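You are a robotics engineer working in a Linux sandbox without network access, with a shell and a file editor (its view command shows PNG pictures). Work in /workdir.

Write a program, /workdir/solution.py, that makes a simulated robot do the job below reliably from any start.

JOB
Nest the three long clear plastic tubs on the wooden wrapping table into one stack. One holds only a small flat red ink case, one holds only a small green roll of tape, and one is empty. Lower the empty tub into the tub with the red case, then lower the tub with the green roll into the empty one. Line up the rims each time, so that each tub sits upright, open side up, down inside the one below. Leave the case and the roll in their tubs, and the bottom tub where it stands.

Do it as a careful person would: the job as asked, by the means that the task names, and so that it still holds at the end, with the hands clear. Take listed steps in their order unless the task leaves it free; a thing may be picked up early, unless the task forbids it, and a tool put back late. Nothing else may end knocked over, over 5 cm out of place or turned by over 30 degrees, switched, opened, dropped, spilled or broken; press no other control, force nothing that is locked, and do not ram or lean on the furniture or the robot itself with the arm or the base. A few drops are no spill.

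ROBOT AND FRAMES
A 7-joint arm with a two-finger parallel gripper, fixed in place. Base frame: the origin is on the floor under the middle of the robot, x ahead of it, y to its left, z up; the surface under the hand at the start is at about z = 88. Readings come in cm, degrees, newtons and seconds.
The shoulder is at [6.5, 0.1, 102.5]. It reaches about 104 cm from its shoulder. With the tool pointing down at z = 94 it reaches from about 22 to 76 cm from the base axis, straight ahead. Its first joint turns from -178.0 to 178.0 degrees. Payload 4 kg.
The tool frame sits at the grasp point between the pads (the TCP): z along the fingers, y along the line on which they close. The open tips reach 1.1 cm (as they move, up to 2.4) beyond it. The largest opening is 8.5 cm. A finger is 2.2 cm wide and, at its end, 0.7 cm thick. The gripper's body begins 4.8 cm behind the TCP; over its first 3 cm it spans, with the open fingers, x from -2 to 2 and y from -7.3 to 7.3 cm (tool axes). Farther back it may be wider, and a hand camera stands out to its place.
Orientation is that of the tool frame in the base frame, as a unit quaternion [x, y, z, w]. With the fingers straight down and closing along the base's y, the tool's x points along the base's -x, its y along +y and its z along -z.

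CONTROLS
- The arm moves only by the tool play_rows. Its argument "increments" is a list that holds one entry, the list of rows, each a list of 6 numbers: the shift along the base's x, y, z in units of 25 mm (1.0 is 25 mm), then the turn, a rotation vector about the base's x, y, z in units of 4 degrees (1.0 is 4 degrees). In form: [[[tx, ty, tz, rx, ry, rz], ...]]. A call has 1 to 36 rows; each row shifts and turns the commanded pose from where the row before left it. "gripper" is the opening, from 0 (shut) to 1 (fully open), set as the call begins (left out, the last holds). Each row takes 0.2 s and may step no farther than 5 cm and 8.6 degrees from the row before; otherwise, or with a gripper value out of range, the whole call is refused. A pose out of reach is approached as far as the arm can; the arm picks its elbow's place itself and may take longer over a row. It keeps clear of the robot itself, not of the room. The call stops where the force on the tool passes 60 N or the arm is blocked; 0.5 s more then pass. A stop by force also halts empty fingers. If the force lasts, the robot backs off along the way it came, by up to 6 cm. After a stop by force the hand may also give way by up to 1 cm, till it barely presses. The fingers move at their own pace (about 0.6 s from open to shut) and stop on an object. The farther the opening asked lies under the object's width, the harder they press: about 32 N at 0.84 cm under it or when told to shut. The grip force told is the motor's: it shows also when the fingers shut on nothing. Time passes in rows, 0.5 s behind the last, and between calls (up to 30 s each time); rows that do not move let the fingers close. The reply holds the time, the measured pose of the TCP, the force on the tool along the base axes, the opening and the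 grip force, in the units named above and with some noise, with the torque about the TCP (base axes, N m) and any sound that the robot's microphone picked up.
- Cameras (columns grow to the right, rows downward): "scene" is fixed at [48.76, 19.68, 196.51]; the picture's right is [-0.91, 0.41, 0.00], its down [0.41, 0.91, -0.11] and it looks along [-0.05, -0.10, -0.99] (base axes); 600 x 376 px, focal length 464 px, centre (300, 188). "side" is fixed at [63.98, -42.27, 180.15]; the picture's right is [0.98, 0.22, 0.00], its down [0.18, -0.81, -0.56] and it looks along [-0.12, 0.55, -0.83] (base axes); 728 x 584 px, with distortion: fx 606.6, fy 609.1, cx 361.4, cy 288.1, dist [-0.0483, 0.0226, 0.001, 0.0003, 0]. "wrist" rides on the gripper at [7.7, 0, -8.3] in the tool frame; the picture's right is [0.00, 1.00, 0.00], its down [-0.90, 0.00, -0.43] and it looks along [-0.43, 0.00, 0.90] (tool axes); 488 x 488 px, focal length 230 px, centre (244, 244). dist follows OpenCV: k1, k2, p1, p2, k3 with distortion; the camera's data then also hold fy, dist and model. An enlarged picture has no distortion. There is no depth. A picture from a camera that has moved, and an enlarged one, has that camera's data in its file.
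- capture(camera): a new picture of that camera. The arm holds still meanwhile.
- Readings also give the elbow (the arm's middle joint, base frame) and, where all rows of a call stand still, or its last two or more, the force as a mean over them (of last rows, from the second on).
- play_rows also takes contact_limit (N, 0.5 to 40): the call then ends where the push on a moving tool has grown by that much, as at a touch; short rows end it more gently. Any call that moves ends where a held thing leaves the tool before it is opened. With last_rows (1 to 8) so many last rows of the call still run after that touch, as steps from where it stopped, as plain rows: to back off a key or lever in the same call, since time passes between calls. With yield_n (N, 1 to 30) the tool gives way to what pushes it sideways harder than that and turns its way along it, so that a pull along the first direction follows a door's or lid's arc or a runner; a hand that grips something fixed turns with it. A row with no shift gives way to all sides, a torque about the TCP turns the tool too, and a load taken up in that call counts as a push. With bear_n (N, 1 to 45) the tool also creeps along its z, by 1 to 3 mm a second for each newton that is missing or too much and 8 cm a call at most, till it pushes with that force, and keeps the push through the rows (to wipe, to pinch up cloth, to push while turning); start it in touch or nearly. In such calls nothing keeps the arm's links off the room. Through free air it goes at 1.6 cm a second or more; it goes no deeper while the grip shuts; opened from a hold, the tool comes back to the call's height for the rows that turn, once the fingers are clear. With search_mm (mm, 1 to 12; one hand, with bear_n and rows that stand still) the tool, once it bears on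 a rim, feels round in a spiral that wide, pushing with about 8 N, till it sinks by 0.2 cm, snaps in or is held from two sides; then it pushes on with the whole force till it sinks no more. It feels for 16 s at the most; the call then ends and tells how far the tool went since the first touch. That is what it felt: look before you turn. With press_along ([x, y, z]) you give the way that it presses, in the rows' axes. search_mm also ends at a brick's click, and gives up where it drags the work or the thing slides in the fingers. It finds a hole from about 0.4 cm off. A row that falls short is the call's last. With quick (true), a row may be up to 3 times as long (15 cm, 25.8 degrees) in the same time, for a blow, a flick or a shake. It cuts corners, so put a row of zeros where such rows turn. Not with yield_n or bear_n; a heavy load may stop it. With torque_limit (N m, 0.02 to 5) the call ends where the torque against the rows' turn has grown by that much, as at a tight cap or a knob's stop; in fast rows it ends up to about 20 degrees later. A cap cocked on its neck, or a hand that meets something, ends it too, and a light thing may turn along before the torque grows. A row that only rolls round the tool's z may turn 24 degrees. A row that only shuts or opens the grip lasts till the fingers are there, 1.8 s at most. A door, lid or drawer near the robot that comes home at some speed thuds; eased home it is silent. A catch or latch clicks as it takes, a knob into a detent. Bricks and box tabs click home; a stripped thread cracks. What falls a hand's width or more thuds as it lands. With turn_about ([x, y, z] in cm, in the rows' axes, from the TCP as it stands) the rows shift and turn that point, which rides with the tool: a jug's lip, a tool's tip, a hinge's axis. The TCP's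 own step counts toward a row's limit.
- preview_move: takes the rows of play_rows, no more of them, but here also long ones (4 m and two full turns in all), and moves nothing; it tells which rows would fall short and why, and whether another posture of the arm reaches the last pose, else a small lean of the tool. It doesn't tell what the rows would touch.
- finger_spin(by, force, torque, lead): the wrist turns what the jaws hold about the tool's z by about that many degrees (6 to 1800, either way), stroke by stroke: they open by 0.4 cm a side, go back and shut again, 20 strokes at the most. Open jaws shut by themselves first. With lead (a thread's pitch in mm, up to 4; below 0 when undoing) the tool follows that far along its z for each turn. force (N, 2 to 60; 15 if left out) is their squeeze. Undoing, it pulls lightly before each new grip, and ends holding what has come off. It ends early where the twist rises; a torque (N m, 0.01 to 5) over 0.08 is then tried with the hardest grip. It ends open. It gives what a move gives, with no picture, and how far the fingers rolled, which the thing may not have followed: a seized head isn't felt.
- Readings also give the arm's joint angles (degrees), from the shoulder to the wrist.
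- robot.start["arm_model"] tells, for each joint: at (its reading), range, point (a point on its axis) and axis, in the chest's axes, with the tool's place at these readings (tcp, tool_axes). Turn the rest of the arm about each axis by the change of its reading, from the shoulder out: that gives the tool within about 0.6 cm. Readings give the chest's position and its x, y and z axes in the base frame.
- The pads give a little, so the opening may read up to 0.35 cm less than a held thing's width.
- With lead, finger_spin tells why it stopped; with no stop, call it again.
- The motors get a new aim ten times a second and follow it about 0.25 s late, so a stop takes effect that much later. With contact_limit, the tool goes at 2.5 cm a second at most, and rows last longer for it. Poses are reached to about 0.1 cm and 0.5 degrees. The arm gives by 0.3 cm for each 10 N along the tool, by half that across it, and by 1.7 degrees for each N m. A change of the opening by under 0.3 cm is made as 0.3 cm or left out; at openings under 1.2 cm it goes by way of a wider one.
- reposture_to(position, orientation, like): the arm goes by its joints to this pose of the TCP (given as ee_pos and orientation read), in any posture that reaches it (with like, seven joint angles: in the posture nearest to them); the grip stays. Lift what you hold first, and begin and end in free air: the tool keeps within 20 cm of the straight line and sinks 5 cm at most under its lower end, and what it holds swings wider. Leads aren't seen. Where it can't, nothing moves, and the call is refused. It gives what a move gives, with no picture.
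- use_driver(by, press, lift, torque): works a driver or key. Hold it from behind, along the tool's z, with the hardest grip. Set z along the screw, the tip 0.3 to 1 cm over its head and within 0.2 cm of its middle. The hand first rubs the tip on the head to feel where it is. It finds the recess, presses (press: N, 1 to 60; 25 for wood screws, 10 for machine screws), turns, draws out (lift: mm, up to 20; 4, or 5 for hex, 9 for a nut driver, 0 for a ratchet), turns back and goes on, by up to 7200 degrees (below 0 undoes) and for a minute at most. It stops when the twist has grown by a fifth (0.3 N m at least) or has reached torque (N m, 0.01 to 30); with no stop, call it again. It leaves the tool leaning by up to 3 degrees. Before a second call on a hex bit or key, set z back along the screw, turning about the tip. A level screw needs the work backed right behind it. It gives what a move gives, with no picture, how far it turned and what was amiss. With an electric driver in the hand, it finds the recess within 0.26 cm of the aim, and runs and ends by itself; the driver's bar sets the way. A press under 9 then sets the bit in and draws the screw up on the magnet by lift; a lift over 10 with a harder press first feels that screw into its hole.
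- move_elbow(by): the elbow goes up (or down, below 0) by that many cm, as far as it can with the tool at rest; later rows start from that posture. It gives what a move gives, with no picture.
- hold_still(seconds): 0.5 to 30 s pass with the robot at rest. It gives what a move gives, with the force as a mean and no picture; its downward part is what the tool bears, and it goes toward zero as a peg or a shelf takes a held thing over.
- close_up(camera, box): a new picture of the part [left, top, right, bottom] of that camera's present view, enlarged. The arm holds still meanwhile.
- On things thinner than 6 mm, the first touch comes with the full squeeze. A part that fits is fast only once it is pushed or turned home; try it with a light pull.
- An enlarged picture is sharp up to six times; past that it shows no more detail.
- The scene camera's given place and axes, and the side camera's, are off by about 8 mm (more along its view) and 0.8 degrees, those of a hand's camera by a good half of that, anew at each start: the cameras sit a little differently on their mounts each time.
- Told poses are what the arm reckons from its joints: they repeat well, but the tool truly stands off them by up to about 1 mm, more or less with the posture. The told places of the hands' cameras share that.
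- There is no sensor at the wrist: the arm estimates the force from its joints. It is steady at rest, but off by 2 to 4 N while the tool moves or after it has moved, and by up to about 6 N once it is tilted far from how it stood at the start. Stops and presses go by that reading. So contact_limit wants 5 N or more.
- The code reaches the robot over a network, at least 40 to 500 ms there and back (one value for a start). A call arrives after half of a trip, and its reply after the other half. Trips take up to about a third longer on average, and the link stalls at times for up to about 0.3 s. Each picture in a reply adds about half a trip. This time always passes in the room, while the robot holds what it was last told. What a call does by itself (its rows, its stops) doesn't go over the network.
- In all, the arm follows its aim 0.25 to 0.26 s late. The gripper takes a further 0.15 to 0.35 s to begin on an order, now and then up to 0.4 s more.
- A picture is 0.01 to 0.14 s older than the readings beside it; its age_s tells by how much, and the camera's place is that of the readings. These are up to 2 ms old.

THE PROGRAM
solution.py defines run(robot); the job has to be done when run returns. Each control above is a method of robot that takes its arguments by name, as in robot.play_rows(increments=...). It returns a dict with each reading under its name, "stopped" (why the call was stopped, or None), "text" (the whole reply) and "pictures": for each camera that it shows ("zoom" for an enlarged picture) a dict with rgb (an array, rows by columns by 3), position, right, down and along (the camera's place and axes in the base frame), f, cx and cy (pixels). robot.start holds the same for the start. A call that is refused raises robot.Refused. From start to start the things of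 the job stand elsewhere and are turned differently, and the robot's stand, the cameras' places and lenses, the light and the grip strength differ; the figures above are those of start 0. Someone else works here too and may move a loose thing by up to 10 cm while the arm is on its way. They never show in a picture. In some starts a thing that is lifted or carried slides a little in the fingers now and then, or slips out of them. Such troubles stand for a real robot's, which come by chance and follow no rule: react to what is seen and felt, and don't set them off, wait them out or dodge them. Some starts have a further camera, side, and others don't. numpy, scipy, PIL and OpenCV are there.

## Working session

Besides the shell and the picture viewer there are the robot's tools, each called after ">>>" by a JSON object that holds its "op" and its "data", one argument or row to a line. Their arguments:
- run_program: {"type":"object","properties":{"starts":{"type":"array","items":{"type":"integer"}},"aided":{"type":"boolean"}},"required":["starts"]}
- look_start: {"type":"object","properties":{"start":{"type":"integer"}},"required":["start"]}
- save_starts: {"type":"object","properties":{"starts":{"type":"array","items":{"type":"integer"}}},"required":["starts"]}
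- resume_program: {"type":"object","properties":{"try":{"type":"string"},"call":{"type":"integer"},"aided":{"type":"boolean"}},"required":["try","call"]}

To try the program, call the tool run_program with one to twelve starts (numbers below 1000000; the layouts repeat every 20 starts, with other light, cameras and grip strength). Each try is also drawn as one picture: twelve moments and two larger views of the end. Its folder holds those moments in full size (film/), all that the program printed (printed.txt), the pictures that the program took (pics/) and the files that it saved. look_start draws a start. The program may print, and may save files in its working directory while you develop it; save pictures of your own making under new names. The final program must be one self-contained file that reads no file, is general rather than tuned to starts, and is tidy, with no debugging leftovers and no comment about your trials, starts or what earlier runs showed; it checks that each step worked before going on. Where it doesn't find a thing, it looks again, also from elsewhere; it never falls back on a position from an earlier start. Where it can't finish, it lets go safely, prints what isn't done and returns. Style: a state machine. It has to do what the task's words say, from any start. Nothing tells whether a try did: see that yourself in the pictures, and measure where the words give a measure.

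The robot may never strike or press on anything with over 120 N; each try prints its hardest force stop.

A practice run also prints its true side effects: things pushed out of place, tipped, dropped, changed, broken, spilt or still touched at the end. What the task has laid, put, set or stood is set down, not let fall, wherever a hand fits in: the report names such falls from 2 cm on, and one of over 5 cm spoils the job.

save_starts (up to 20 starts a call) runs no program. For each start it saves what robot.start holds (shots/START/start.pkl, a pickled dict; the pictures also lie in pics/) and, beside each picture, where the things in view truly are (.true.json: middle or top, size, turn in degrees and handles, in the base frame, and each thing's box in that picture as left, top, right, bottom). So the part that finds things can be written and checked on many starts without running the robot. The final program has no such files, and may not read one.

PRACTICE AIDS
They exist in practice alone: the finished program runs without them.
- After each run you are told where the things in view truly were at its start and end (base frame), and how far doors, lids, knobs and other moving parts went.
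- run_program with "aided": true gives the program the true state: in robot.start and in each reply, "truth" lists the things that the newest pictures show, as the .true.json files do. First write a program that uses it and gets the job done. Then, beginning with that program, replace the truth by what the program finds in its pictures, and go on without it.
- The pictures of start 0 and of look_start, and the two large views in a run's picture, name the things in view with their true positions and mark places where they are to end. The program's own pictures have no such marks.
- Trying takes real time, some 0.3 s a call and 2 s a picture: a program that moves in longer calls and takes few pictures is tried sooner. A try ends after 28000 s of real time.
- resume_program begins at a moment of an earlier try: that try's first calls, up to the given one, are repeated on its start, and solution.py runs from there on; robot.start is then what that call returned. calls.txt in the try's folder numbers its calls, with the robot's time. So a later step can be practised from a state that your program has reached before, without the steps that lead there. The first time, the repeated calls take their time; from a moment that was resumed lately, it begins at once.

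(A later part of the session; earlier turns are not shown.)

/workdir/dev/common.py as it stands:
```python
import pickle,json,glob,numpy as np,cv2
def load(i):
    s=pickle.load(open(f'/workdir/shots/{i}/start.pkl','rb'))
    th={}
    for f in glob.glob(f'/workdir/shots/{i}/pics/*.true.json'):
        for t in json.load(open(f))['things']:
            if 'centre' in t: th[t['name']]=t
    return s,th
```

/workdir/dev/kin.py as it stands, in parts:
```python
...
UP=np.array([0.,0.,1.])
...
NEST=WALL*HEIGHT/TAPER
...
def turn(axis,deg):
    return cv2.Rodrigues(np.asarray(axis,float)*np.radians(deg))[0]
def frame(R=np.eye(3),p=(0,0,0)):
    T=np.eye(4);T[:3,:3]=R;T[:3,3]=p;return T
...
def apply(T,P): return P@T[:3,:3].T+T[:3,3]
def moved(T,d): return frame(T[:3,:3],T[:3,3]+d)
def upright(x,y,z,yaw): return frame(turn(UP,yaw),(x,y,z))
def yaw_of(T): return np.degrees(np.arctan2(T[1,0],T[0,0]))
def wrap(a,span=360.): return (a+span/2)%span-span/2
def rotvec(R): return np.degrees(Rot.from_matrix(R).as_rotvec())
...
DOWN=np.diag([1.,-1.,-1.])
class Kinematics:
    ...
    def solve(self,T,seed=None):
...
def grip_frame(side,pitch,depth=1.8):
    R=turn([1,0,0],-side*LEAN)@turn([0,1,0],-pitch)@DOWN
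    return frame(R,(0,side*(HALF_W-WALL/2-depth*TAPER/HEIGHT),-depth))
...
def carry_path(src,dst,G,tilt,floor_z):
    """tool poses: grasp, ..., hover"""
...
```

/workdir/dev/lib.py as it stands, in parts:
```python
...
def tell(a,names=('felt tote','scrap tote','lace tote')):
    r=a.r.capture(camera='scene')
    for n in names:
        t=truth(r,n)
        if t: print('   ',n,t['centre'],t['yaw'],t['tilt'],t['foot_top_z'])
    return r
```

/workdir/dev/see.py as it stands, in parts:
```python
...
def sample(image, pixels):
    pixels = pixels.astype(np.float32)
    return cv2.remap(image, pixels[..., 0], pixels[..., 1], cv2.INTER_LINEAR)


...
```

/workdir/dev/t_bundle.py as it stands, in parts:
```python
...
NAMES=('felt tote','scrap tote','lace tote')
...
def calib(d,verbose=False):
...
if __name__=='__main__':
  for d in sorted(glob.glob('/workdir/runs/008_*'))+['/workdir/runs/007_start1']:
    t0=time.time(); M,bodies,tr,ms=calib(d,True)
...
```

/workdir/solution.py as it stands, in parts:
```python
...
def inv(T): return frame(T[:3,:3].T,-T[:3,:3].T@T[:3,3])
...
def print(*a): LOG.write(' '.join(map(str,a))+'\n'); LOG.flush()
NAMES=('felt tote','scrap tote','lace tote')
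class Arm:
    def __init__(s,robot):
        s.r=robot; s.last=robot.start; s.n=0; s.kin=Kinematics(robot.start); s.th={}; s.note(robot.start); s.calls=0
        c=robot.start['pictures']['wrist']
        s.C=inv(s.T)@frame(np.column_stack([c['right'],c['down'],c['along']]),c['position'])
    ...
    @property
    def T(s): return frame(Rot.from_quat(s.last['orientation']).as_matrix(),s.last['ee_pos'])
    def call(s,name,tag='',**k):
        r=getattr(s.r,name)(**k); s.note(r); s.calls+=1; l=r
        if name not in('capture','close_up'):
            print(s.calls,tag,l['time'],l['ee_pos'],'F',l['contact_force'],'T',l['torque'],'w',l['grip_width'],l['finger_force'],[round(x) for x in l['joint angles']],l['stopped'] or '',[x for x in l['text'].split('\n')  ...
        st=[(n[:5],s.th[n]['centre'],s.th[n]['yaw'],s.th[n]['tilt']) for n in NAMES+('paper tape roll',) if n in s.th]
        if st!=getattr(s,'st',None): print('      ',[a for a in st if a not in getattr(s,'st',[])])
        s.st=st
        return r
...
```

```bash
cd /workdir; cat > dev/prev.py <<'E'
LOG=open('log.txt','w')
def log(*a): LOG.write(' '.join(map(str,a))+'\n'); LOG.flush()
def rows_of(A,poses,step,ang):
    rows=[]
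    for B in poses:
        d=B[:3,3]-A[:3,3];w=rotvec(B[:3,:3]@A[:3,:3].T)
        n=int(max(np.linalg.norm(d)/step,np.linalg.norm(w)/ang))+1
        rows+=[list(map(float,np.r_[d/n/2.5,w/n/4]))]*n;A=B
    return rows
def run(robot):
    kin=Kinematics(robot.start)
    th={t['name']:t for t in robot.start['truth'] if 'centre' in t}
    tub=lambda n,z=0: upright(*th[n]['centre'][:2],101+z,th[n]['yaw'])
    s,d=tub('lace tote'),tub('scrap tote',NEST)
    log(s[:2,3],d[:2,3],kin.range.tolist())
    r=robot.close_up(camera='wrist',box=[0,0,488,488]); log({k:(v if k!='rgb' else v.shape) for k,v in r['pictures']['zoom'].items()})
    r=robot.close_up(camera='side',box=[0,0,728,584]); log({k:(v if k!='rgb' else v.shape) for k,v in r['pictures']['zoom'].items()})
    first=True
    for pitch in (30,15):
      for j3 in (0,30,-30):
        G=grip_frame(1,pitch); path=carry_path(s,d,G,0,d[2,3]+6); pre=moved(path[0],UP*19)
        az=np.degrees(np.arctan2(pre[1,3],pre[0,3]-6))
        q=kin.solve(pre,[az-j3,25,j3,65,0,85,wrap(yaw_of(pre)-az)])
        log('==',pitch,j3,None if q is None else q.round())
        if q is None: continue
        r=robot.reposture_to(position=list(map(float,pre[:3,3])),orientation=list(map(float,Rot.from_matrix(pre[:3,:3]).as_quat())),like=list(map(float,q)))
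        log(r['time'],r['joint angles'],r['elbow'],r['stopped'])
        if first: log(r['text'])
        A=frame(Rot.from_quat(r['orientation']).as_matrix(),r['ee_pos'])
        r=robot.preview_move(increments=[rows_of(A,path+[moved(d,UP*NEST)@G],100,100)])
        log({k:v for k,v in r.items()} if first else r['text']); first=False
        r=robot.play_rows(increments=[rows_of(A,path[2:],2,5)]); log('played',r['joint angles'],r['elbow'],r['stopped'],[l for l in r['text'].split('\n') if 'reach' in l or 'body' in l])
E
cat dev/kin.py dev/prev.py > solution.py; python3 - <<'E'
import sys; sys.path.insert(0,'dev')
from common import *
mx={}
for i in range(20):
    s,th=load(i)
    for n,t in th.items():
        if 'foot_top_z' in t and t['foot_top_z'][0]>85: mx[n]=max(mx.get(n,0),t['foot_top_z'][1])
print({k:v for k,v in mx.items() if v>95})
E
```

```text
{'felt tote': 101.0, 'lace tote': 101.0, 'scrap tote': 101.0, 'spare key packet': 105.0, 'hand vacuum': 103.6, 'fuse packet': 118.8, 'wire packet': 114.2, 'ear wire packet': 118.8, 'pom pom packet': 109.6, 'wooden bead': 124.0, 'heart packet': 105.0, 'glue stick': 97.7}
```

>>> {"op": "run_program", "data": {
  "starts": [6],
  "aided": true
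}}

```text
start 6: the program crashed; ended at 0 s after 3 calls; force stops 0; side effects: none; picture: runs/009_start6/film.png
truly, at the start (base frame, cm): felt tote middle [56.9, -1.8, 94.5], turned -99.0 degrees; scrap tote top [39.6, 18.4, 88.5], turned -135.0 degrees; lace tote middle [21.9, 36.1, 94.5], turned -135.0 degrees; felt tote top [56.9, -1.8, 88.5], turned -99.0 degrees; scrap tote middle [39.6, 18.4, 94.5], turned -135.0 degrees; ink case middle [39.6, 18.4, 89.4], turned -135.0 degrees; hand vacuum power button middle [79.6, 10.2, 103.2], slid to -0.0 (shut 0.0, open 0.2); hearts drawer middle [75.0, 33.9, 104.9], slid to -0.0 (shut 0.0, open 10.5); dust cloth middle [66.2, 35.3, 88.1], its own corners [[82.1, 35.1, 88.1], [67.1, 50.9, 88.1], [51.1, 35.8, 88.1], [66.1, 20.0, 88.1]], 100% lying open; hand vacuum middle [85.3, 4.5, 95.6], turned 135.0 degrees; paper tape roll middle [21.9, 36.1, 89.3], turned -135.0 degrees
truly, at the end (base frame, cm): felt tote middle [56.9, -1.8, 94.5], turned -99.0 degrees; scrap tote top [39.6, 18.4, 88.5], turned -135.0 degrees; lace tote middle [21.9, 36.1, 94.5], turned -135.0 degrees; felt tote top [56.9, -1.8, 88.5], turned -99.0 degrees; scrap tote middle [39.6, 18.4, 94.5], turned -135.0 degrees; ink case middle [39.6, 18.4, 89.4], turned -135.0 degrees; hand vacuum power button middle [79.6, 10.2, 103.2], slid to -0.0 (shut 0.0, open 0.2); hearts drawer middle [75.0, 33.9, 104.9], slid to -0.0 (shut 0.0, open 10.5); dust cloth middle [66.2, 35.3, 88.1], its own corners [[82.1, 35.1, 88.1], [67.1, 50.9, 88.1], [51.1, 35.8, 88.1], [66.1, 20.0, 88.1]], 100% lying open; hand vacuum middle [85.3, 4.5, 95.6], turned 135.0 degrees; paper tape roll middle [21.9, 36.1, 89.3], turned -135.0 degrees
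truly, parts that move: hand vacuum power button slides from 0 (shut) to 2 (open) mm: -0 at the start, -0 to -0 on the way, -0 at the end; hearts drawer slides from 0 (shut) to 105 (open) mm: -0 at the start, -0 to -0 on the way, -0 at the end
Traceback (most recent call last):
  File "solution.py", line 133, in run
    r=robot.reposture_to(position=list(map(float,pre[:3,3])),orientation=list(map(float,Rot.from_matrix(pre[:3,:3]).as_quat())),like=list(map(float,q)))
Refused: it found no way there; nothing moved
```

```bash
cd /workdir; cat runs/009_start6/log.txt; python3 - <<'E'
s=open('dev/prev.py').read()
s=s.replace("    first=True\n","""    first=True
    def rep(T,q,tag):
        try:
            r=robot.reposture_to(position=list(map(float,T[:3,3])),orientation=list(map(float,Rot.from_matrix(T[:3,:3]).as_quat())),like=list(map(float,q)))
            log(tag,r['time'],r['joint angles'],r['elbow'],r['stopped']); return r
        except robot.Refused as e: log(tag,'REFUSED',e)
    st=robot.start
    robot.play_rows(increments=[[[0,0,1,0,0,0]]*3])
    p=np.array(st['ee_pos'])+[0,0,7.5]; az=np.degrees(np.arctan2(p[1],p[0]-6))
    T=frame(turn(UP,az)@turn([0,1,0],-15)@DOWN,p); log(kin.solve(T).round()); rep(T,kin.solve(T),'inplace')
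    T=frame(turn([0,1,0],-15)@DOWN,(50,0,119)); log(kin.solve(T).round()); rep(T,kin.solve(T),'home')
""")
s=s.replace("""        r=robot.reposture_to(position=list(map(float,pre[:3,3])),orientation=list(map(float,Rot.from_matrix(pre[:3,:3]).as_quat())),like=list(map(float,q)))
        log(r['time'],r['joint angles'],r['elbow'],r['stopped'])
""","""        r=rep(pre,q,'pre')
        if r is None: continue
""")
open('dev/prev.py','w').write(s)
E
cat dev/kin.py dev/prev.py > solution.py
```

```text
[21.9 36.1] [39.6 18.4] [[-175.0, 175.0], [-126.0, 126.0], [-175.0, 175.0], [2.0, 145.0], [-175.0, 175.0], [-117.0, 117.0], [-175.0, 175.0]]
{'position': array([ 37.46,   8.52, 118.98]), 'right': array([-0.0012,  1.    ,  0.0021]), 'down': array([9.026e-01, 2.000e-04, 4.305e-01]), 'along': array([ 0.4305,  0.0023, -0.9026]), 'f': 229.5, 'cx': 244.0, 'cy': 244.0, 'age_s': 0.018, 'rgb': (488, 488, 3)}
{'position': array([ 16.66,  66.96, 173.46]), 'right': array([-0.9698, -0.2438,  0.    ]), 'down': array([-0.189 ,  0.7519, -0.6316]), 'along': array([ 0.154 , -0.6126, -0.7753]), 'f': 626.7, 'cx': 361.5, 'cy': 287.2, 'age_s': 0.042, 'rgb': (581, 728, 3)}
== 30 0 [ 49.  31.   0.  48.  -9. 131. 174.]
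```

>>> {"op": "run_program", "data": {
  "starts": [6],
  "aided": true
}}

```text
start 6: the program ran to its end; ended at 29 s after 17 calls; force stops 0; side effects: none; picture: runs/010_start6/film.png
truly, at the start (base frame, cm): felt tote middle [56.9, -1.8, 94.5], turned -99.0 degrees; scrap tote top [39.6, 18.4, 88.5], turned -135.0 degrees; lace tote middle [21.9, 36.1, 94.5], turned -135.0 degrees; felt tote top [56.9, -1.8, 88.5], turned -99.0 degrees; scrap tote middle [39.6, 18.4, 94.5], turned -135.0 degrees; ink case middle [39.6, 18.4, 89.4], turned -135.0 degrees; hand vacuum power button middle [79.6, 10.2, 103.2], slid to -0.0 (shut 0.0, open 0.2); hearts drawer middle [75.0, 33.9, 104.9], slid to -0.0 (shut 0.0, open 10.5); dust cloth middle [66.2, 35.3, 88.1], its own corners [[82.1, 35.1, 88.1], [67.1, 50.9, 88.1], [51.1, 35.8, 88.1], [66.1, 20.0, 88.1]], 100% lying open; hand vacuum middle [85.3, 4.5, 95.6], turned 135.0 degrees; paper tape roll middle [21.9, 36.1, 89.3], turned -135.0 degrees
truly, at the end (base frame, cm): felt tote middle [56.9, -1.8, 94.5], turned -99.0 degrees; scrap tote top [39.6, 18.4, 88.5], turned -135.0 degrees; lace tote middle [21.9, 36.1, 94.5], turned -135.0 degrees; felt tote top [56.9, -1.8, 88.5], turned -99.0 degrees; paper tape roll middle [21.9, 36.1, 89.3], turned -135.0 degrees; scrap tote middle [39.6, 18.4, 94.5], turned -135.0 degrees; ink case middle [39.6, 18.4, 89.4], turned -135.0 degrees; glue stick middle [1.4, 42.4, 92.8], turned 135.0 degrees; ribbon reel middle [41.3, 56.4, 146.4], turned -43.0 degrees; ribbon reel middle [49.5, 51.6, 145.9], turned -50.0 degrees; ribbon reel middle [55.1, 42.8, 146.4], turned -50.0 degrees; chains drawer middle [44.4, 64.5, 104.9], slid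 to -0.0 (shut 0.0, open 10.5); water jug middle [21.9, 65.8, 98.5], turned -65.0 degrees; bumpers drawer middle [39.3, 69.6, 104.9], slid to 0.0 (shut 0.0, open 10.5); paint palette middle [48.8, 53.0, 88.6], turned 135.0 degrees; gift bow middle [33.3, 66.0, 146.5], turned -44.0 degrees
truly, parts that move: hand vacuum power button slides from 0 (shut) to 2 (open) mm: -0 at the start, -0 to -0 on the way, -0 at the end; hearts drawer slides from 0 (shut) to 105 (open) mm: -0 at the start, -0 to -0 on the way, -0 at the end; chains drawer slides from 0 (shut) to 105 (open) mm: -0 at the start, -0 to -0 on the way, -0 at the end; bumpers drawer slides from 0 (shut) to 105 (open) mm: 0 at the start, 0 to 0 on the way, 0 at the end
```

```bash
cd /workdir; cat runs/010_start6/log.txt | cut -c1-900
```

```text
[21.9 36.1] [39.6 18.4] [[-175.0, 175.0], [-126.0, 126.0], [-175.0, 175.0], [2.0, 145.0], [-175.0, 175.0], [-117.0, 117.0], [-175.0, 175.0]]
{'position': array([ 37.45,   8.52, 118.98]), 'right': array([-0.0012,  1.    ,  0.0021]), 'down': array([9.026e-01, 3.000e-04, 4.305e-01]), 'along': array([ 0.4305,  0.0023, -0.9026]), 'f': 229.5, 'cx': 244.0, 'cy': 244.0, 'age_s': 0.038, 'rgb': (488, 488, 3)}
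{'position': array([ 16.66,  66.96, 173.46]), 'right': array([-0.9698, -0.2438,  0.    ]), 'down': array([-0.189 ,  0.7519, -0.6316]), 'along': array([ 0.154 , -0.6126, -0.7753]), 'f': 626.7, 'cx': 361.5, 'cy': 287.2, 'age_s': 0.018, 'rgb': (581, 728, 3)}
[12.  1.  0. 82. -0. 81.  0.]
inplace 9.8 [3.8, 1.4, -8.4, 82.3, 0.1, 81.4, -0.1] [7.0, -0.49, 144.5] None
[-0.  7.  0. 75. -0. 83.  0.]
home 11.8 [-2.2, 6.7, -2.4, 74.9, 0.4, 83.4, -0.1] [10.91, -0.71, 144.3] None
== 30 0 [ 49.  31.   0.  48.  -9. 131. 174.]
pre REFUSED it found no way there; nothing moved
== 30 30 [ 62.  32.  30.  49. -18. 133. 186.]
pre REFUSED it found no way there; nothing moved
== 30 -30 [ 36.  33. -30.  47.   2. 130. 161.]
pre REFUSED it found no way there; nothing moved
== 15 0 [ 49.  19.   0.  60.  -7. 115. 174.]
pre 22.4 [48.5, 19.5, -1.3, 59.9, -6.4, 115.1, 173.9] [15.69, 10.21, 142.1] None
time: 22.4
ee_pos: [27.62, 30.36, 118.17]
orientation: [-0.384, 0.913, -0.008, -0.138]
contact_force: [-1.4, 2.2, 0.2]
torque: [-0.3, -0.32, -0.19]
grip_width: 8.52
finger_force: 0.1
joint angles: [48.5, 19.5, -1.3, 59.9, -6.4, 115.1, 173.9]
elbow: [15.69, 10.21, 142.1]
chest position: [0.01, 0.0, 102.49]
chest axes: [[1.0, 0.0, 0.0], [0.0, 1.0, 0.0], [0.0, 0.0, 1.0]]
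{'stopped': None, 'text': 'would fall short: row 3, 4, 5, 6, 7, 8, 9 (row 3: joint 6 at its end (1 is at the shoulder); short by 4.1 cm and 0.0 degrees; another posture of the arm reaches the last pose)', 'would fall short': 'row 3, 4, 5, 6, 7, 8, 9 (row 3: joint 6 at its end (1 is at the shoulder); short by 4.1 cm and 0.0 degrees; another posture of the arm reaches the last pose)', 'truth': [{'name': 'felt tote', 'centre': [56.9, -1.8, 94.5], 'size': [32.0, 17.0, 13.0], 'yaw': -99.0, 'tilt': 0, 'foot_top_z': [88.0, 101.0]}, {'name': 'scrap tote', 'top': [39.6, 18.4, 88.5], 'size': [28.0, 13.0], 'yaw': -135.0}, {'name': 'lace tote', 'centre': [21.9, 36.1, 94.5], 'size': [32.0, 17.0, 13.0], 'yaw': -135.0, 'tilt': 0, 'foot_top_z': [88.0, 101.0]}, {'name': 'felt tote', 'top': [56.9, -1.8, 88.5], 'size': [28.0, 13.0], 'yaw': -99.0}, {'name': 'paper tape roll', 'centre': [21.9, 36.1, 89.3], '
played [41.4, 20.7, -13.8, 56.2, -3.0, 117.6, 169.6] [17.4, 9.31, 141.91] None ['out of reach, approached as far as the arm can: row 1 (row 1: joint 6 at its end (1 is at the shoulder); short by 0.5 cm and 0.0 degrees)']
== 15 30 [ 67.  20.  30.  61. -15. 117. 183.]
pre 25.1 [50.9, 19.4, 2.7, 59.9, -7.5, 115.3, 175.0] [15.31, 10.5, 142.1] None
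would fall short: row 3, 4, 5, 6, 7, 8, 9 (row 3: joint 6 at its end (1 is at the shoulder); short by 3.9 cm and 0.0 degrees; another posture of the arm reaches the last pose)
played [42.3, 20.5, -12.2, 56.4, -3.5, 117.6, 170.1] [17.19, 9.38, 141.89] None ['out of reach, approached as far as the arm can: row 1 (row 1: joint 6 at its end (1 is at the shoulder); short by 0.4 cm and 0.0 degrees)']
== 15 -30 [ 32.  22. -30.  59.   2. 115. 165.]
pre 28.0 [31.4, 22.3, -31.2, 59.0, 2.3, 114.8, 164.3] [19.7, 7.6, 141.51] None
would fall short: row 3, 4, 5, 6, 7, 8, 9 (row 3: joint 6 at its end (1 is at the shoulder); short by 3.8 cm and 0.0 degrees; another posture of the arm reaches the last pose)
played [35.0, 21.8, -25.4, 55.8, 0.4, 117.7, 165.9] [18.9, 8.31, 141.7] None ['out of reach, approached as far as the arm can: row 1 (row 1: joint 6 at its end (1 is at the shoulder); short by 0.3 cm and 0.0 degrees)']
```

```bash
cd /workdir; grep -A12 PLAN runs/008_start6/log.txt | grep -v INHAND | grep -v "^  " | tail -8 | cut -c1-200;  grep "body" runs/008_start6/log.txt | cut -c1-400 | head -3; sed -i "s/101+z,th\[n\]\['yaw'\])/101+z,45)/; s/log({k:v for k,v in r.items()} if first else r\['text'\])/log(r['text'])/; s/if first: log(r\['text'\])/pass/; s/for pitch in (30,15)/for pitch in (30,20,10)/" dev/prev.py; sed -i '/close_up/d' dev/prev.py; cat dev/kin.py dev/prev.py > solution.py
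```

```text
PLAN {'tilt': 0.0, 'side': 1.0, 'pitch': 30.0, 'spin': 0.0, 'm': 29.5, 'room': 18.2, 'floor_z': 112.5}
43 pre 69.1 [16.1, 41.87, 114.48] F [-2.7, 2.4, 1.2] T [-0.29, -0.26, -0.11] w 8.47 0.0 [30, 10, -74, 92, 39, 75, -64]  []
46 near 70.8 [16.09, 41.78, 105.23] F [-1.5, 2.5, -1.6] T [-0.12, -0.31, -0.11] w 3.79 0.0 [38, 14, -68, 107, 48, 64, -78]  []
47 down 74.1 [16.3, 41.74, 99.26] F [-1.8, 1.1, 1.1] T [-0.1, -0.3, -0.16] w 3.79 0.1 [44, 20, -63, 114, 56, 59, -90]  []
49 grip 75.8 [16.31, 41.72, 99.3] F [-2.1, 1.9, 1.4] T [-0.04, -0.28, -0.39] w 0.41 34.5 [44, 20, -63, 114, 56, 59, -90]  []
50 lift 76.8 [16.16, 41.83, 101.21] F [-0.5, 1.1, -3.1] T [0.14, -0.05, -0.18] w 0.41 34.9 [42, 18, -65, 112, 53, 60, -86]  []
51 lift 77.9 [16.21, 41.84, 104.12] F [-1.7, 2.8, -5.0] T [-0.07, -0.17, -0.2] w 0.41 34.5 [40, 16, -67, 108, 50, 64, -80]  []
52 lift 79.5 [16.16, 41.87, 110.66] F [-1.5, 1.9, -2.5] T [0.08, -0.02, -0.19] w 0.41 34.8 [33, 11, -72, 99, 42, 70, -69]  []
57 hover 85.2 [19.51, 38.48, 123.64] F [-2.2, 2.6, -1.1] T [-0.16, -0.12, -0.06] w 0.41 34.3 [10, 17, -103, 80, 46, 93, -59]  ["out of reach, approached as far as the arm can: row 4 (row 4: the arm would meet the robot's body; short by 0.3 cm and 0.0 degrees)"]
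58 hover 86.0 [19.54, 38.45, 123.66] F [-1.3, 1.8, -2.0] T [-0.06, -0.04, 0.04] w 0.41 34.7 [10, 17, -103, 80, 46, 93, -59]  ["out of reach, approached as far as the arm can: row 1 (row 1: the arm would meet the robot's body; short by 1.3 cm and 0.0 degrees)"]
59 hover 86.8 [19.54, 38.45, 123.66] F [-1.3, 1.8, -2.1] T [-0.05, -0.04, 0.06] w 0.41 35.2 [10, 17, -103, 80, 46, 93, -59]  ["out of reach, approached as far as the arm can: row 1 (row 1: the arm would meet the robot's body; short by 1.5 cm and 0.0 degrees)"]
```

>>> {"op": "run_program", "data": {
  "starts": [6],
  "aided": true
}}

```text
start 6: the program ran to its end; ended at 94 s after 30 calls; force stops 0; side effects: none; picture: runs/011_start6/film.png
truly, at the start (base frame, cm): felt tote middle [56.9, -1.8, 94.5], turned -99.0 degrees; scrap tote top [39.6, 18.4, 88.5], turned -135.0 degrees; lace tote middle [21.9, 36.1, 94.5], turned -135.0 degrees; felt tote top [56.9, -1.8, 88.5], turned -99.0 degrees; scrap tote middle [39.6, 18.4, 94.5], turned -135.0 degrees; ink case middle [39.6, 18.4, 89.4], turned -135.0 degrees; hand vacuum power button middle [79.6, 10.2, 103.2], slid to -0.0 (shut 0.0, open 0.2); hearts drawer middle [75.0, 33.9, 104.9], slid to -0.0 (shut 0.0, open 10.5); dust cloth middle [66.2, 35.3, 88.1], its own corners [[82.1, 35.1, 88.1], [67.1, 50.9, 88.1], [51.1, 35.8, 88.1], [66.1, 20.0, 88.1]], 100% lying open; hand vacuum middle [85.3, 4.5, 95.6], turned 135.0 degrees; paper tape roll middle [21.9, 36.1, 89.3], turned -135.0 degrees
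truly, at the end (base frame, cm): felt tote middle [56.9, -1.8, 94.5], turned -99.0 degrees; scrap tote top [39.6, 18.4, 88.5], turned -135.0 degrees; lace tote middle [21.9, 36.1, 94.5], turned -135.0 degrees; felt tote top [56.9, -1.8, 88.5], turned -99.0 degrees; scrap tote middle [39.6, 18.4, 94.5], turned -135.0 degrees; ink case middle [39.6, 18.4, 89.4], turned -135.0 degrees; ribbon reel middle [55.1, 42.8, 146.4], turned -50.0 degrees; paper tape roll middle [21.9, 36.1, 89.3], turned -135.0 degrees; ribbon reel middle [49.5, 51.6, 145.9], turned -50.0 degrees; ribbon reel middle [63.7, 36.7, 147.0], turned -48.0 degrees; ribbon reel middle [41.3, 56.4, 146.4], turned -43.0 degrees; ribbon reel middle [68.9, 29.1, 146.4], turned -44.0 degrees
truly, parts that move: hand vacuum power button slides from 0 (shut) to 2 (open) mm: -0 at the start, -0 to -0 on the way, -0 at the end; hearts drawer slides from 0 (shut) to 105 (open) mm: -0 at the start, -0 to -0 on the way, -0 at the end
```

```bash
cd /workdir; cat runs/011_start6/log.txt | cut -c1-400
```

```text
[21.9 36.1] [39.6 18.4] [[-175.0, 175.0], [-126.0, 126.0], [-175.0, 175.0], [2.0, 145.0], [-175.0, 175.0], [-117.0, 117.0], [-175.0, 175.0]]
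[12.  1.  0. 82. -0. 81.  0.]
inplace 9.5 [3.3, 1.4, -8.9, 82.2, 0.1, 81.3, 0.3] [6.9, -0.49, 144.5] None
[-0.  7.  0. 75. -0. 83.  0.]
home 10.8 [-2.9, 6.8, -2.8, 74.7, -0.1, 83.5, 0.3] [10.91, -0.81, 144.3] None
== 30 0 [ 94.   2.   0.  88.  26.  75. -51.]
pre 15.7 [77.4, 2.4, -17.7, 87.0, 27.4, 75.7, -52.2] [6.89, 1.41, 144.5] None
would fall short: row 4, 5, 6, 7, 8, 9 (row 4: the arm would meet the robot's body; short by 0.4 cm and 0.0 degrees; another posture of the arm reaches the last pose)
played [8.1, 16.0, -103.3, 80.3, 45.0, 92.2, -57.6] [17.1, 0.21, 143.11] None ["out of reach, approached as far as the arm can: row 6 (row 6: the arm would meet the robot's body; short by 0.3 cm and 0.0 degrees)"]
== 30 30 [123.   1.  30.  88.  26.  75. -50.]
pre 26.5 [102.9, 1.6, 9.3, 87.7, 25.9, 75.1, -50.5] [6.21, 1.4, 144.5] None
would fall short: row 4, 5, 6, 7, 8, 9 (row 4: the arm would meet the robot's body; short by 0.5 cm and 0.0 degrees; another posture of the arm reaches the last pose)
played [7.7, 15.0, -102.2, 80.1, 43.4, 91.5, -56.9] [16.4, 0.1, 143.31] None ["out of reach, approached as far as the arm can: row 6 (row 6: the arm would meet the robot's body; short by 0.3 cm and 0.0 degrees)"]
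== 30 -30 [ 66.   3. -30.  87.  28.  76. -53.]
pre 35.7 [62.1, 3.2, -34.1, 86.8, 28.8, 76.0, -53.0] [7.5, 1.42, 144.51] None
would fall short: row 5, 6, 7, 8, 9 (row 5: the arm would meet the robot's body; short by 5.3 cm and 0.0 degrees; another posture of the arm reaches the last pose)
played [9.7, 16.9, -103.2, 80.1, 46.0, 93.2, -58.7] [17.71, 0.69, 142.89] None ["out of reach, approached as far as the arm can: row 6 (row 6: the arm would meet the robot's body; short by 0.3 cm and 0.0 degrees)"]
== 20 0 [ 89.   7.   0.  78.  17.  84. -43.]
pre 45.1 [85.2, 6.9, -3.9, 77.7, 18.0, 84.5, -43.0] [6.99, 5.0, 144.31] None
every row is in reach
played [26.6, -5.4, -15.3, 79.9, 2.5, 85.2, 4.2] [2.6, -2.3, 144.4] None []
== 20 30 [114.   7.  30.  79.  13.  83. -39.]
pre 55.4 [107.6, 6.4, 22.6, 78.7, 14.2, 83.2, -39.6] [5.12, 4.91, 144.31] None
every row is in reach
played [26.5, -5.5, -15.5, 80.1, 2.8, 84.9, 4.0] [2.49, -2.4, 144.29] None []
== 20 -30 [ 64.   8. -30.  77.  23.  86. -47.]
pre 65.5 [62.4, 8.9, -32.1, 77.0, 23.2, 86.1, -47.6] [9.39, 5.2, 144.09] None
every row is in reach
played [27.9, -5.6, -14.0, 80.1, 2.5, 84.9, 4.2] [2.49, -2.5, 144.3] None []
== 10 0 [ 84.  13.   0.  68.  10.  94. -37.]
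pre 73.5 [81.3, 12.7, -2.9, 68.1, 10.8, 94.5, -37.2] [7.88, 8.99, 143.51] None
every row is in reach
played [54.9, 1.6, 10.4, 70.9, 5.1, 97.4, 2.1] [7.21, 0.81, 144.47] None []
== 10 30 [105.  13.  30.  69.   3.  94. -30.]
pre 80.7 [102.3, 13.2, 26.3, 68.5, 3.8, 94.2, -31.1] [4.51, 9.81, 143.39] None
every row is in reach
played [53.2, 1.4, 8.8, 71.2, 4.9, 97.1, 2.0] [7.11, 0.61, 144.5] None []
== 10 -30 [ 63.  15. -30.  67.  18.  96. -44.]
pre 89.3 [63.3, 15.0, -29.4, 67.1, 18.3, 96.4, -43.6] [11.31, 9.19, 143.2] None
every row is in reach
played [31.5, 2.1, -13.8, 70.5, 5.5, 97.1, 1.5] [7.51, 0.31, 144.51] None []
```

```bash
cd /workdir/dev; cat > t_col.py <<'E'
from t_bundle import *
def contents(view,pose):
    x,y=np.meshgrid(np.arange(-13,13,.2),np.arange(-6,6,.2))
    pixels=view.pixels(apply(pose,np.dstack([x,y,np.full_like(x,-11.5)])))
    hue,sat,val=cv2.split(cv2.cvtColor(sample(view.rgb,pixels)/255,cv2.COLOR_RGB2HSV))
    ok=(sample(view.usable,pixels)>.99)&(val>.15)
    red=ok&(np.abs(wrap(hue))<13)&(sat>.4); green=ok&(np.abs(hue-110)<40)&(sat>.25)
    return red.sum()*.04,green.sum()*.04,ok.mean(),np.median(hue[ok]),np.median(wrap(hue[red])) if red.any() else 0,np.median(hue[green]) if green.any() else 0
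for d in sorted(glob.glob('/workdir/runs/008_*'))+['/workdir/runs/007_start1']:
    M,bodies,tr,ms=calib(d); o=d[-7:]
    for e in ms:
        if e.view.mount is M['wrist']:
            i=bodies.index(e.body); o+=' | '+NAMES[i][0]+' r%.0f g%.0f v%.1f w%.0f h%.0f,%.0f'%contents(e.view,e.body.pose)
    print(o)
E
python3 t_col.py
```

```text
start10 | s r16 g0 v1.0 w30 h11,0 | f r0 g0 v0.6 w30 h0,0 | s r11 g0 v1.0 w30 h12,0 | l r0 g10 v1.0 w30 h0,83 | f r0 g0 v1.0 w30 h0,0
start11 | s r19 g0 v1.0 w33 h11,0 | s r19 g0 v1.0 w33 h8,0 | l r0 g10 v1.0 w33 h0,100 | f r0 g0 v1.0 w33 h0,0
_start2 | s r18 g0 v1.0 w30 h11,0 | s r16 g0 v1.0 w30 h12,0 | l r0 g10 v1.0 w30 h0,87 | f r0 g0 v1.0 w31 h0,0
_start3 | s r20 g0 v1.0 w31 h10,0 | s r19 g0 v1.0 w31 h9,0 | l r0 g9 v1.0 w31 h0,94 | f r0 g0 v1.0 w31 h0,0
_start4 | s r18 g0 v1.0 w30 h11,0 | s r8 g0 v1.0 w31 h13,0 | l r0 g10 v1.0 w31 h0,86 | f r0 g0 v1.0 w31 h0,0
_start5 | s r15 g0 v1.0 w32 h11,0 | s r19 g0 v1.0 w32 h9,0 | l r0 g9 v1.0 w31 h0,95 | f r0 g0 v1.0 w32 h0,0
_start6 | s r19 g0 v1.0 w33 h10,0 | s r19 g0 v1.0 w32 h9,0 | l r0 g11 v1.0 w32 h0,97 | f r0 g0 v1.0 w32 h0,0
_start7 | s r17 g0 v1.0 w34 h11,0 | s r17 g0 v1.0 w34 h10,0 | s r17 g0 v1.0 w34 h11,0 | l r0 g12 v1.0 w35 h0,92 | f r0 g0 v1.0 w34 h0,0
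_start8 | s r9 g0 v1.0 w32 h12,0 | s r18 g0 v1.0 w32 h10,0 | l r0 g10 v1.0 w32 h0,91 | f r0 g0 v1.0 w32 h0,0
_start9 | s r9 g0 v1.0 w32 h12,0 | s r14 g0 v1.0 w32 h11,0 | l r0 g11 v1.0 w32 h0,88 | f r0 g0 v1.0 w32 h0,0
_start1 | s r21 g0 v1.0 w30 h8,0 | s r21 g0 v1.0 w30 h9,0 | l r0 g9 v1.0 w30 h0,93 | f r0 g0 v1.0 w30 h0,0
```

```bash
mkdir -p /workdir/src; cd /workdir/src; cat > a_geometry.py <<'E'
"""Nest three clear tubs: the empty one into the one with the red case, then the one with
the green roll into the empty one.

Each tub is found by fitting its edges in the pictures, pinched at the middle of a long wall,
measured again in the hand, and lowered into the stack by touch.

Lengths are in cm and angles in degrees. A pose is a 4 x 4 matrix in the base frame. A tub's
own frame lies in the middle of its rim, with x along the tub and z up.
"""

import itertools
import math
from collections import Counter, namedtuple

import cv2
import numpy as np
from scipy.spatial.transform import Rotation

# ------------------------------------------------------------------------------ geometry

HALF_L, HALF_W, HEIGHT, WALL, TAPER = 16.0, 8.5, 13.0, 0.5, 1.2
NEST = WALL * HEIGHT / TAPER    # how far a nested tub's rim stands over the one below
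TABLE_Z = 88.0
RIM_Z = TABLE_Z + HEIGHT
CORNERS = np.array([[sx * (HALF_L - inset), sy * (HALF_W - inset), z]
                    for inset, z in ((0, 0), (TAPER, -HEIGHT)) for sx in (1, -1) for sy in (1, -1)])

X, Y, UP = np.eye(3)
DOWN = np.diag([1.0, -1.0, -1.0])   # the tool pointing down, its camera ahead of it


def turn(axis, degrees):
    return cv2.Rodrigues(np.asarray(axis, float) * math.radians(degrees))[0]


def rotvec(rotation):
    return np.degrees(Rotation.from_matrix(rotation).as_rotvec())


def frame(rotation=np.eye(3), position=(0, 0, 0)):
    pose = np.eye(4)
    pose[:3, :3], pose[:3, 3] = rotation, position
    return pose


def inverse(pose):
    return frame(pose[:3, :3].T, -pose[:3, :3].T @ pose[:3, 3])


def apply(pose, points):
    return points @ pose[:3, :3].T + pose[:3, 3]


def raised(pose, height):
    return frame(pose[:3, :3], pose[:3, 3] + height * UP)


def upright(x, y, z, yaw):
    return frame(turn(UP, yaw), (x, y, z))


def wrap(angle):
    return (angle + 180) % 360 - 180


def yaw_of(pose):
    return math.degrees(math.atan2(pose[1, 0], pose[0, 0]))


def tilt_of(pose):
    return math.degrees(math.acos(min(1.0, pose[2, 2])))


def bearing_of(pose):
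    return math.degrees(math.atan2(pose[1, 3], pose[0, 3]))


def twist_of(pose):
    """How far the pose's x axis is turned from pointing away from the robot."""
    return wrap(yaw_of(pose) - bearing_of(pose))


def facing_like(pose, other):
    """The same tub, its frame turned end for end if that brings it nearer to the other."""
    return pose if pose[:3, 0] @ other[:3, 0] > 0 else pose @ frame(turn(UP, 180))


def difference(a, b):
    """The shift and the rotation vector that take pose a to pose b."""
    return b[:3, 3] - a[:3, 3], rotvec(b[:3, :3] @ a[:3, :3].T)


def blend(a, b, share):
    shift, spin = difference(a, b)
    return frame(turn(spin, share) @ a[:3, :3], a[:3, 3] + share * shift)


def distance(a, b):
    """How far apart two poses are, seen from above."""
    return np.linalg.norm(a[:2, 3] - b[:2, 3])


def mismatch(a, b):
    """How far the corners of a tub in two poses lie apart at most, seen from above."""
    return np.linalg.norm((apply(a, CORNERS) - apply(b, CORNERS))[:, :2], axis=1).max()


def underside(tub):
    return apply(tub, CORNERS)[:, 2].min()


def clearance(points, tub):
    """The least distance from the points to the box that a tub fills down to the table."""
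    local = apply(inverse(tub), points)
    beyond = np.c_[np.abs(local[:, :2]) - (HALF_L, HALF_W), local[:, 2]]
    return (np.linalg.norm(np.maximum(beyond, 0), axis=1) + np.minimum(beyond.max(1), 0)).min()


E
cat > b_vision.py <<'E'
# -------------------------------------------------------------------------------- vision

# An edge that runs round a tub: how far it stands out from the top of the wall, its corner
# radius, its height over the rim, and whether the picture gets milkier (1) or clearer (-1)
# across it, going outward.
Edge = namedtuple("Edge", "grow radius z sign")
RIM = Edge(0.82, 4.69, 0.0, -1)
RIM_INSIDE = Edge(0.2, 4.4, -0.2, 1)
RIB = Edge(0.41, 4.47, -3.05, -1)
RIB_INSIDE = Edge(-0.2, 4.1, -3.35, 1)
FLOOR = Edge(-2.22, 3.06, -12.8, 1)

# How far a fit may leave its first guess: three shifts, three turns.
ON_TABLE = (3, 3, 0.01, 0.01, 0.01, 5)
UNCALIBRATED = (3, 3, 1, 0.7, 0.7, 5)
IN_HAND = (0.3, 0.12, 2, 2.5, 4, 0.5)
LOOSE = (3, 3, 3, 8, 8, 8)

ALL_YAWS = np.arange(0, 180, 3.0)

Matches = namedtuple("Matches", "view body points pixels normals scale shown")


class Outline:
    """Points along one edge of a tub, with their outward normals."""

    def __init__(self, edge, rise=0.0, spacing=1.0):
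        self.edge, self.z = edge, edge.z + rise
        angles = np.radians([0, 30, 60, 90])
        middle = np.array([HALF_L, HALF_W]) + edge.grow - edge.radius
        corner = middle + edge.radius * np.c_[np.cos(angles), np.sin(angles)]
        half = np.vstack([corner, corner[::-1] * (-1, 1)])
        vertices = np.vstack([half, -half])
        points, normals = [], []
        for a, b in zip(vertices, np.roll(vertices, -1, axis=0)):
            length = np.linalg.norm(b - a)
            count = max(1, round(length / spacing))
            for share in (np.arange(count) + 0.5) / count:
                points.append([*(a + share * (b - a)), self.z])
                normals.append([(b[1] - a[1]) / length, (a[0] - b[0]) / length, 0])
        self.points, self.normals = np.array(points), np.array(normals)

    def seen_from(self, eye):
        """The points that show their usual contrast from there: point, normal and sign."""
        above = eye[2] - self.z
        keep = np.full(len(self.points), above > 1)
        if self.edge is FLOOR:
            keep &= ((eye - self.points) * self.normals).sum(1) < 0.03 * above
        return np.c_[self.points, self.normals, np.full(len(keep), self.edge.sign)][keep]


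def stack_outlines(count, spacing=1.0):
    """The edges of so many nested tubs on the table, in the frame of the lowest."""
    return [Outline(FLOOR, 0, spacing)] + [Outline(RIM, i * NEST, spacing) for i in range(count)]


TOP_OUTLINES = [Outline(edge) for edge in (RIM, RIM_INSIDE, RIB, RIB_INSIDE)]


def nudge(change):
    return frame(turn(change[3:], 1), change[:3])


class Mount:
    """How far a camera sits off the pose that is told for it."""

    def __init__(self, error):
        self.spread = error * np.array([1, 1, 1.5, 1, 1, 1])
        self.change = np.zeros(6)
        self.calibrated = False


class Body:
    """A tub or a stack whose pose is being fitted. It turns about the pivot, a point of its own."""

    def __init__(self, outlines, guess, spread, pivot=(0, 0, 0)):
        self.outlines, self.guess = outlines, guess
        self.spread, self.pivot = np.array(spread, float), np.array(pivot, float)
        self.change = np.zeros(6)

    @property
    def pose(self):
        about = frame(position=self.pivot)
        return self.guess @ about @ nudge(self.change) @ inverse(about)


class View:
    """One picture. Clear plastic shows in it as 'milk': blue gained over the red of the wood."""

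    def __init__(self, picture, mount, fingers):
        self.rgb = picture["rgb"].astype(np.float32)
        self.mount, self.focal = mount, picture["f"]
        self.centre = np.array([picture["cx"], picture["cy"]]) - 0.5
        axes = np.column_stack([picture[axis] for axis in ("right", "down", "along")])
        self.told = frame(Rotation.from_matrix(axes).as_matrix(), picture["position"])
        self.milk = cv2.GaussianBlur(self.rgb[..., 2] - 0.5 * self.rgb[..., 0], (0, 0), 0.8)
        self.usable = np.zeros(self.milk.shape, np.float32)
        self.usable[3:-3, 3:-3] = 1
        if fingers:
            low = np.arange(len(self.milk))[:, None] > self.centre[1]
            dark = cv2.dilate(((self.rgb.max(2) < 60) & low).astype(np.uint8), np.ones((9, 9)))
            self.usable[np.maximum.accumulate(dark, axis=0) > 0] = 0

    @property
    def pose(self):
        return self.told @ nudge(self.mount.change)

    def local(self, points):
        return apply(inverse(self.pose), points)

    def pixels(self, points):
        local = self.local(points)
        depth = local[..., 2:]
        return np.where(depth > 1, self.centre + self.focal * local[..., :2] / np.maximum(depth, 1), -99)


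def sample(image, pixels):
    pixels = pixels.astype(np.float32)
    return cv2.remap(image, pixels[..., 0], pixels[..., 1], cv2.INTER_LINEAR)


def score_places(view, outlines, around, reach, yaws, cell=0.4):
    """Slide the outlines over the plane of a pose. Returns the places, with the best score and
    yaw at each."""
    span, pad = int(reach / cell), int(20 / cell)
    steps = np.arange(-span - pad, span + pad + 1) * cell
    x, y = np.meshgrid(steps, steps)
    size = 2 * span + 1
    scores = np.zeros((len(yaws), size, size), np.float32)
    for outline in outlines:
        pixels = view.pixels(apply(around, np.dstack([x, y, np.full_like(x, outline.z)])))
        gy, gx = np.gradient(outline.edge.sign * cv2.GaussianBlur(sample(view.milk, pixels), (0, 0), 0.8))
        slope = np.hypot(gx, gy) + 1e-3
        strength = slope / (slope + 3) * cv2.erode(sample(view.usable, pixels), np.ones((3, 3)))
        responses = {}
        for score, yaw in zip(scores, yaws):
            places = np.rint(outline.points @ turn(UP, yaw).T / cell).astype(int) + pad
            headings = yaw + np.degrees(np.arctan2(outline.normals[:, 1], outline.normals[:, 0]))
            for (i, j, _), heading in zip(places, np.rint(headings / 6) * 6 % 360):
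                if heading not in responses:
                    angle = math.radians(heading)
                    agreement = np.maximum(gx * math.cos(angle) + gy * math.sin(angle), 0) / slope
                    responses[heading] = strength * agreement ** 6
                score += responses[heading][j:j + size, i:i + size]
    places = np.dstack([x, y, np.zeros_like(x)])[pad:-pad, pad:-pad]
    best = scores.max(0) / sum(len(outline.points) for outline in outlines)
    return places, best * (np.linalg.norm(places, axis=2) <= reach), yaws[scores.argmax(0)]


def propose(view, outlines, around, reach, yaws, most=1, least=0.04):
    """The best-scoring poses within reach of a pose, none overlapping, each with its score."""
    places, score, yaw = score_places(view, outlines, around, reach, yaws)
    proposals = []
    while len(proposals) < most and score.max() > least:
        peak = np.unravel_index(score.argmax(), score.shape)
        pose = upright(*places[peak], yaw[peak])
        proposals.append((score[peak], around @ pose))
        offsets = np.abs(apply(inverse(pose), places))
        score[(offsets[..., 0] < HALF_L + 6) & (offsets[..., 1] < HALF_W + 6)] = 0
    return proposals


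def match(view, body, reach):
    """For the points of the body's outlines, the best edge in the picture within reach."""
    pose = body.pose
    eye = apply(inverse(pose), view.pose[:3, 3])
    table = np.vstack([outline.seen_from(eye) for outline in body.outlines])
    if len(table):
        table = table[sample(view.usable, view.pixels(apply(pose, table[None, :, :3])))[0] > 0.99]
    points, outward, sign = table[:, :3], table[:, 3:6], table[:, 6:]
    pixels = view.pixels(apply(pose, points))
    scale = view.focal / view.local(apply(pose, points))[:, 2]
    if not len(points):
        return Matches(view, body, points, pixels, pixels, scale, 0)

    along = view.pixels(apply(pose, points + 0.05 * np.cross(UP, outward))) - pixels
    along /= np.linalg.norm(along, axis=1, keepdims=True) + 1e-9
    normals = np.c_[along[:, 1], -along[:, 0]]
    beyond = view.pixels(apply(pose, points + 0.05 * outward)) - pixels
    normals *= np.sign((beyond * normals).sum(1, keepdims=True))

    ticks = np.arange(-13, 14)
    step = np.maximum(reach * scale / 12, 0.25)[:, None]
    line = pixels[:, None] + (ticks * step)[..., None] * normals[:, None]
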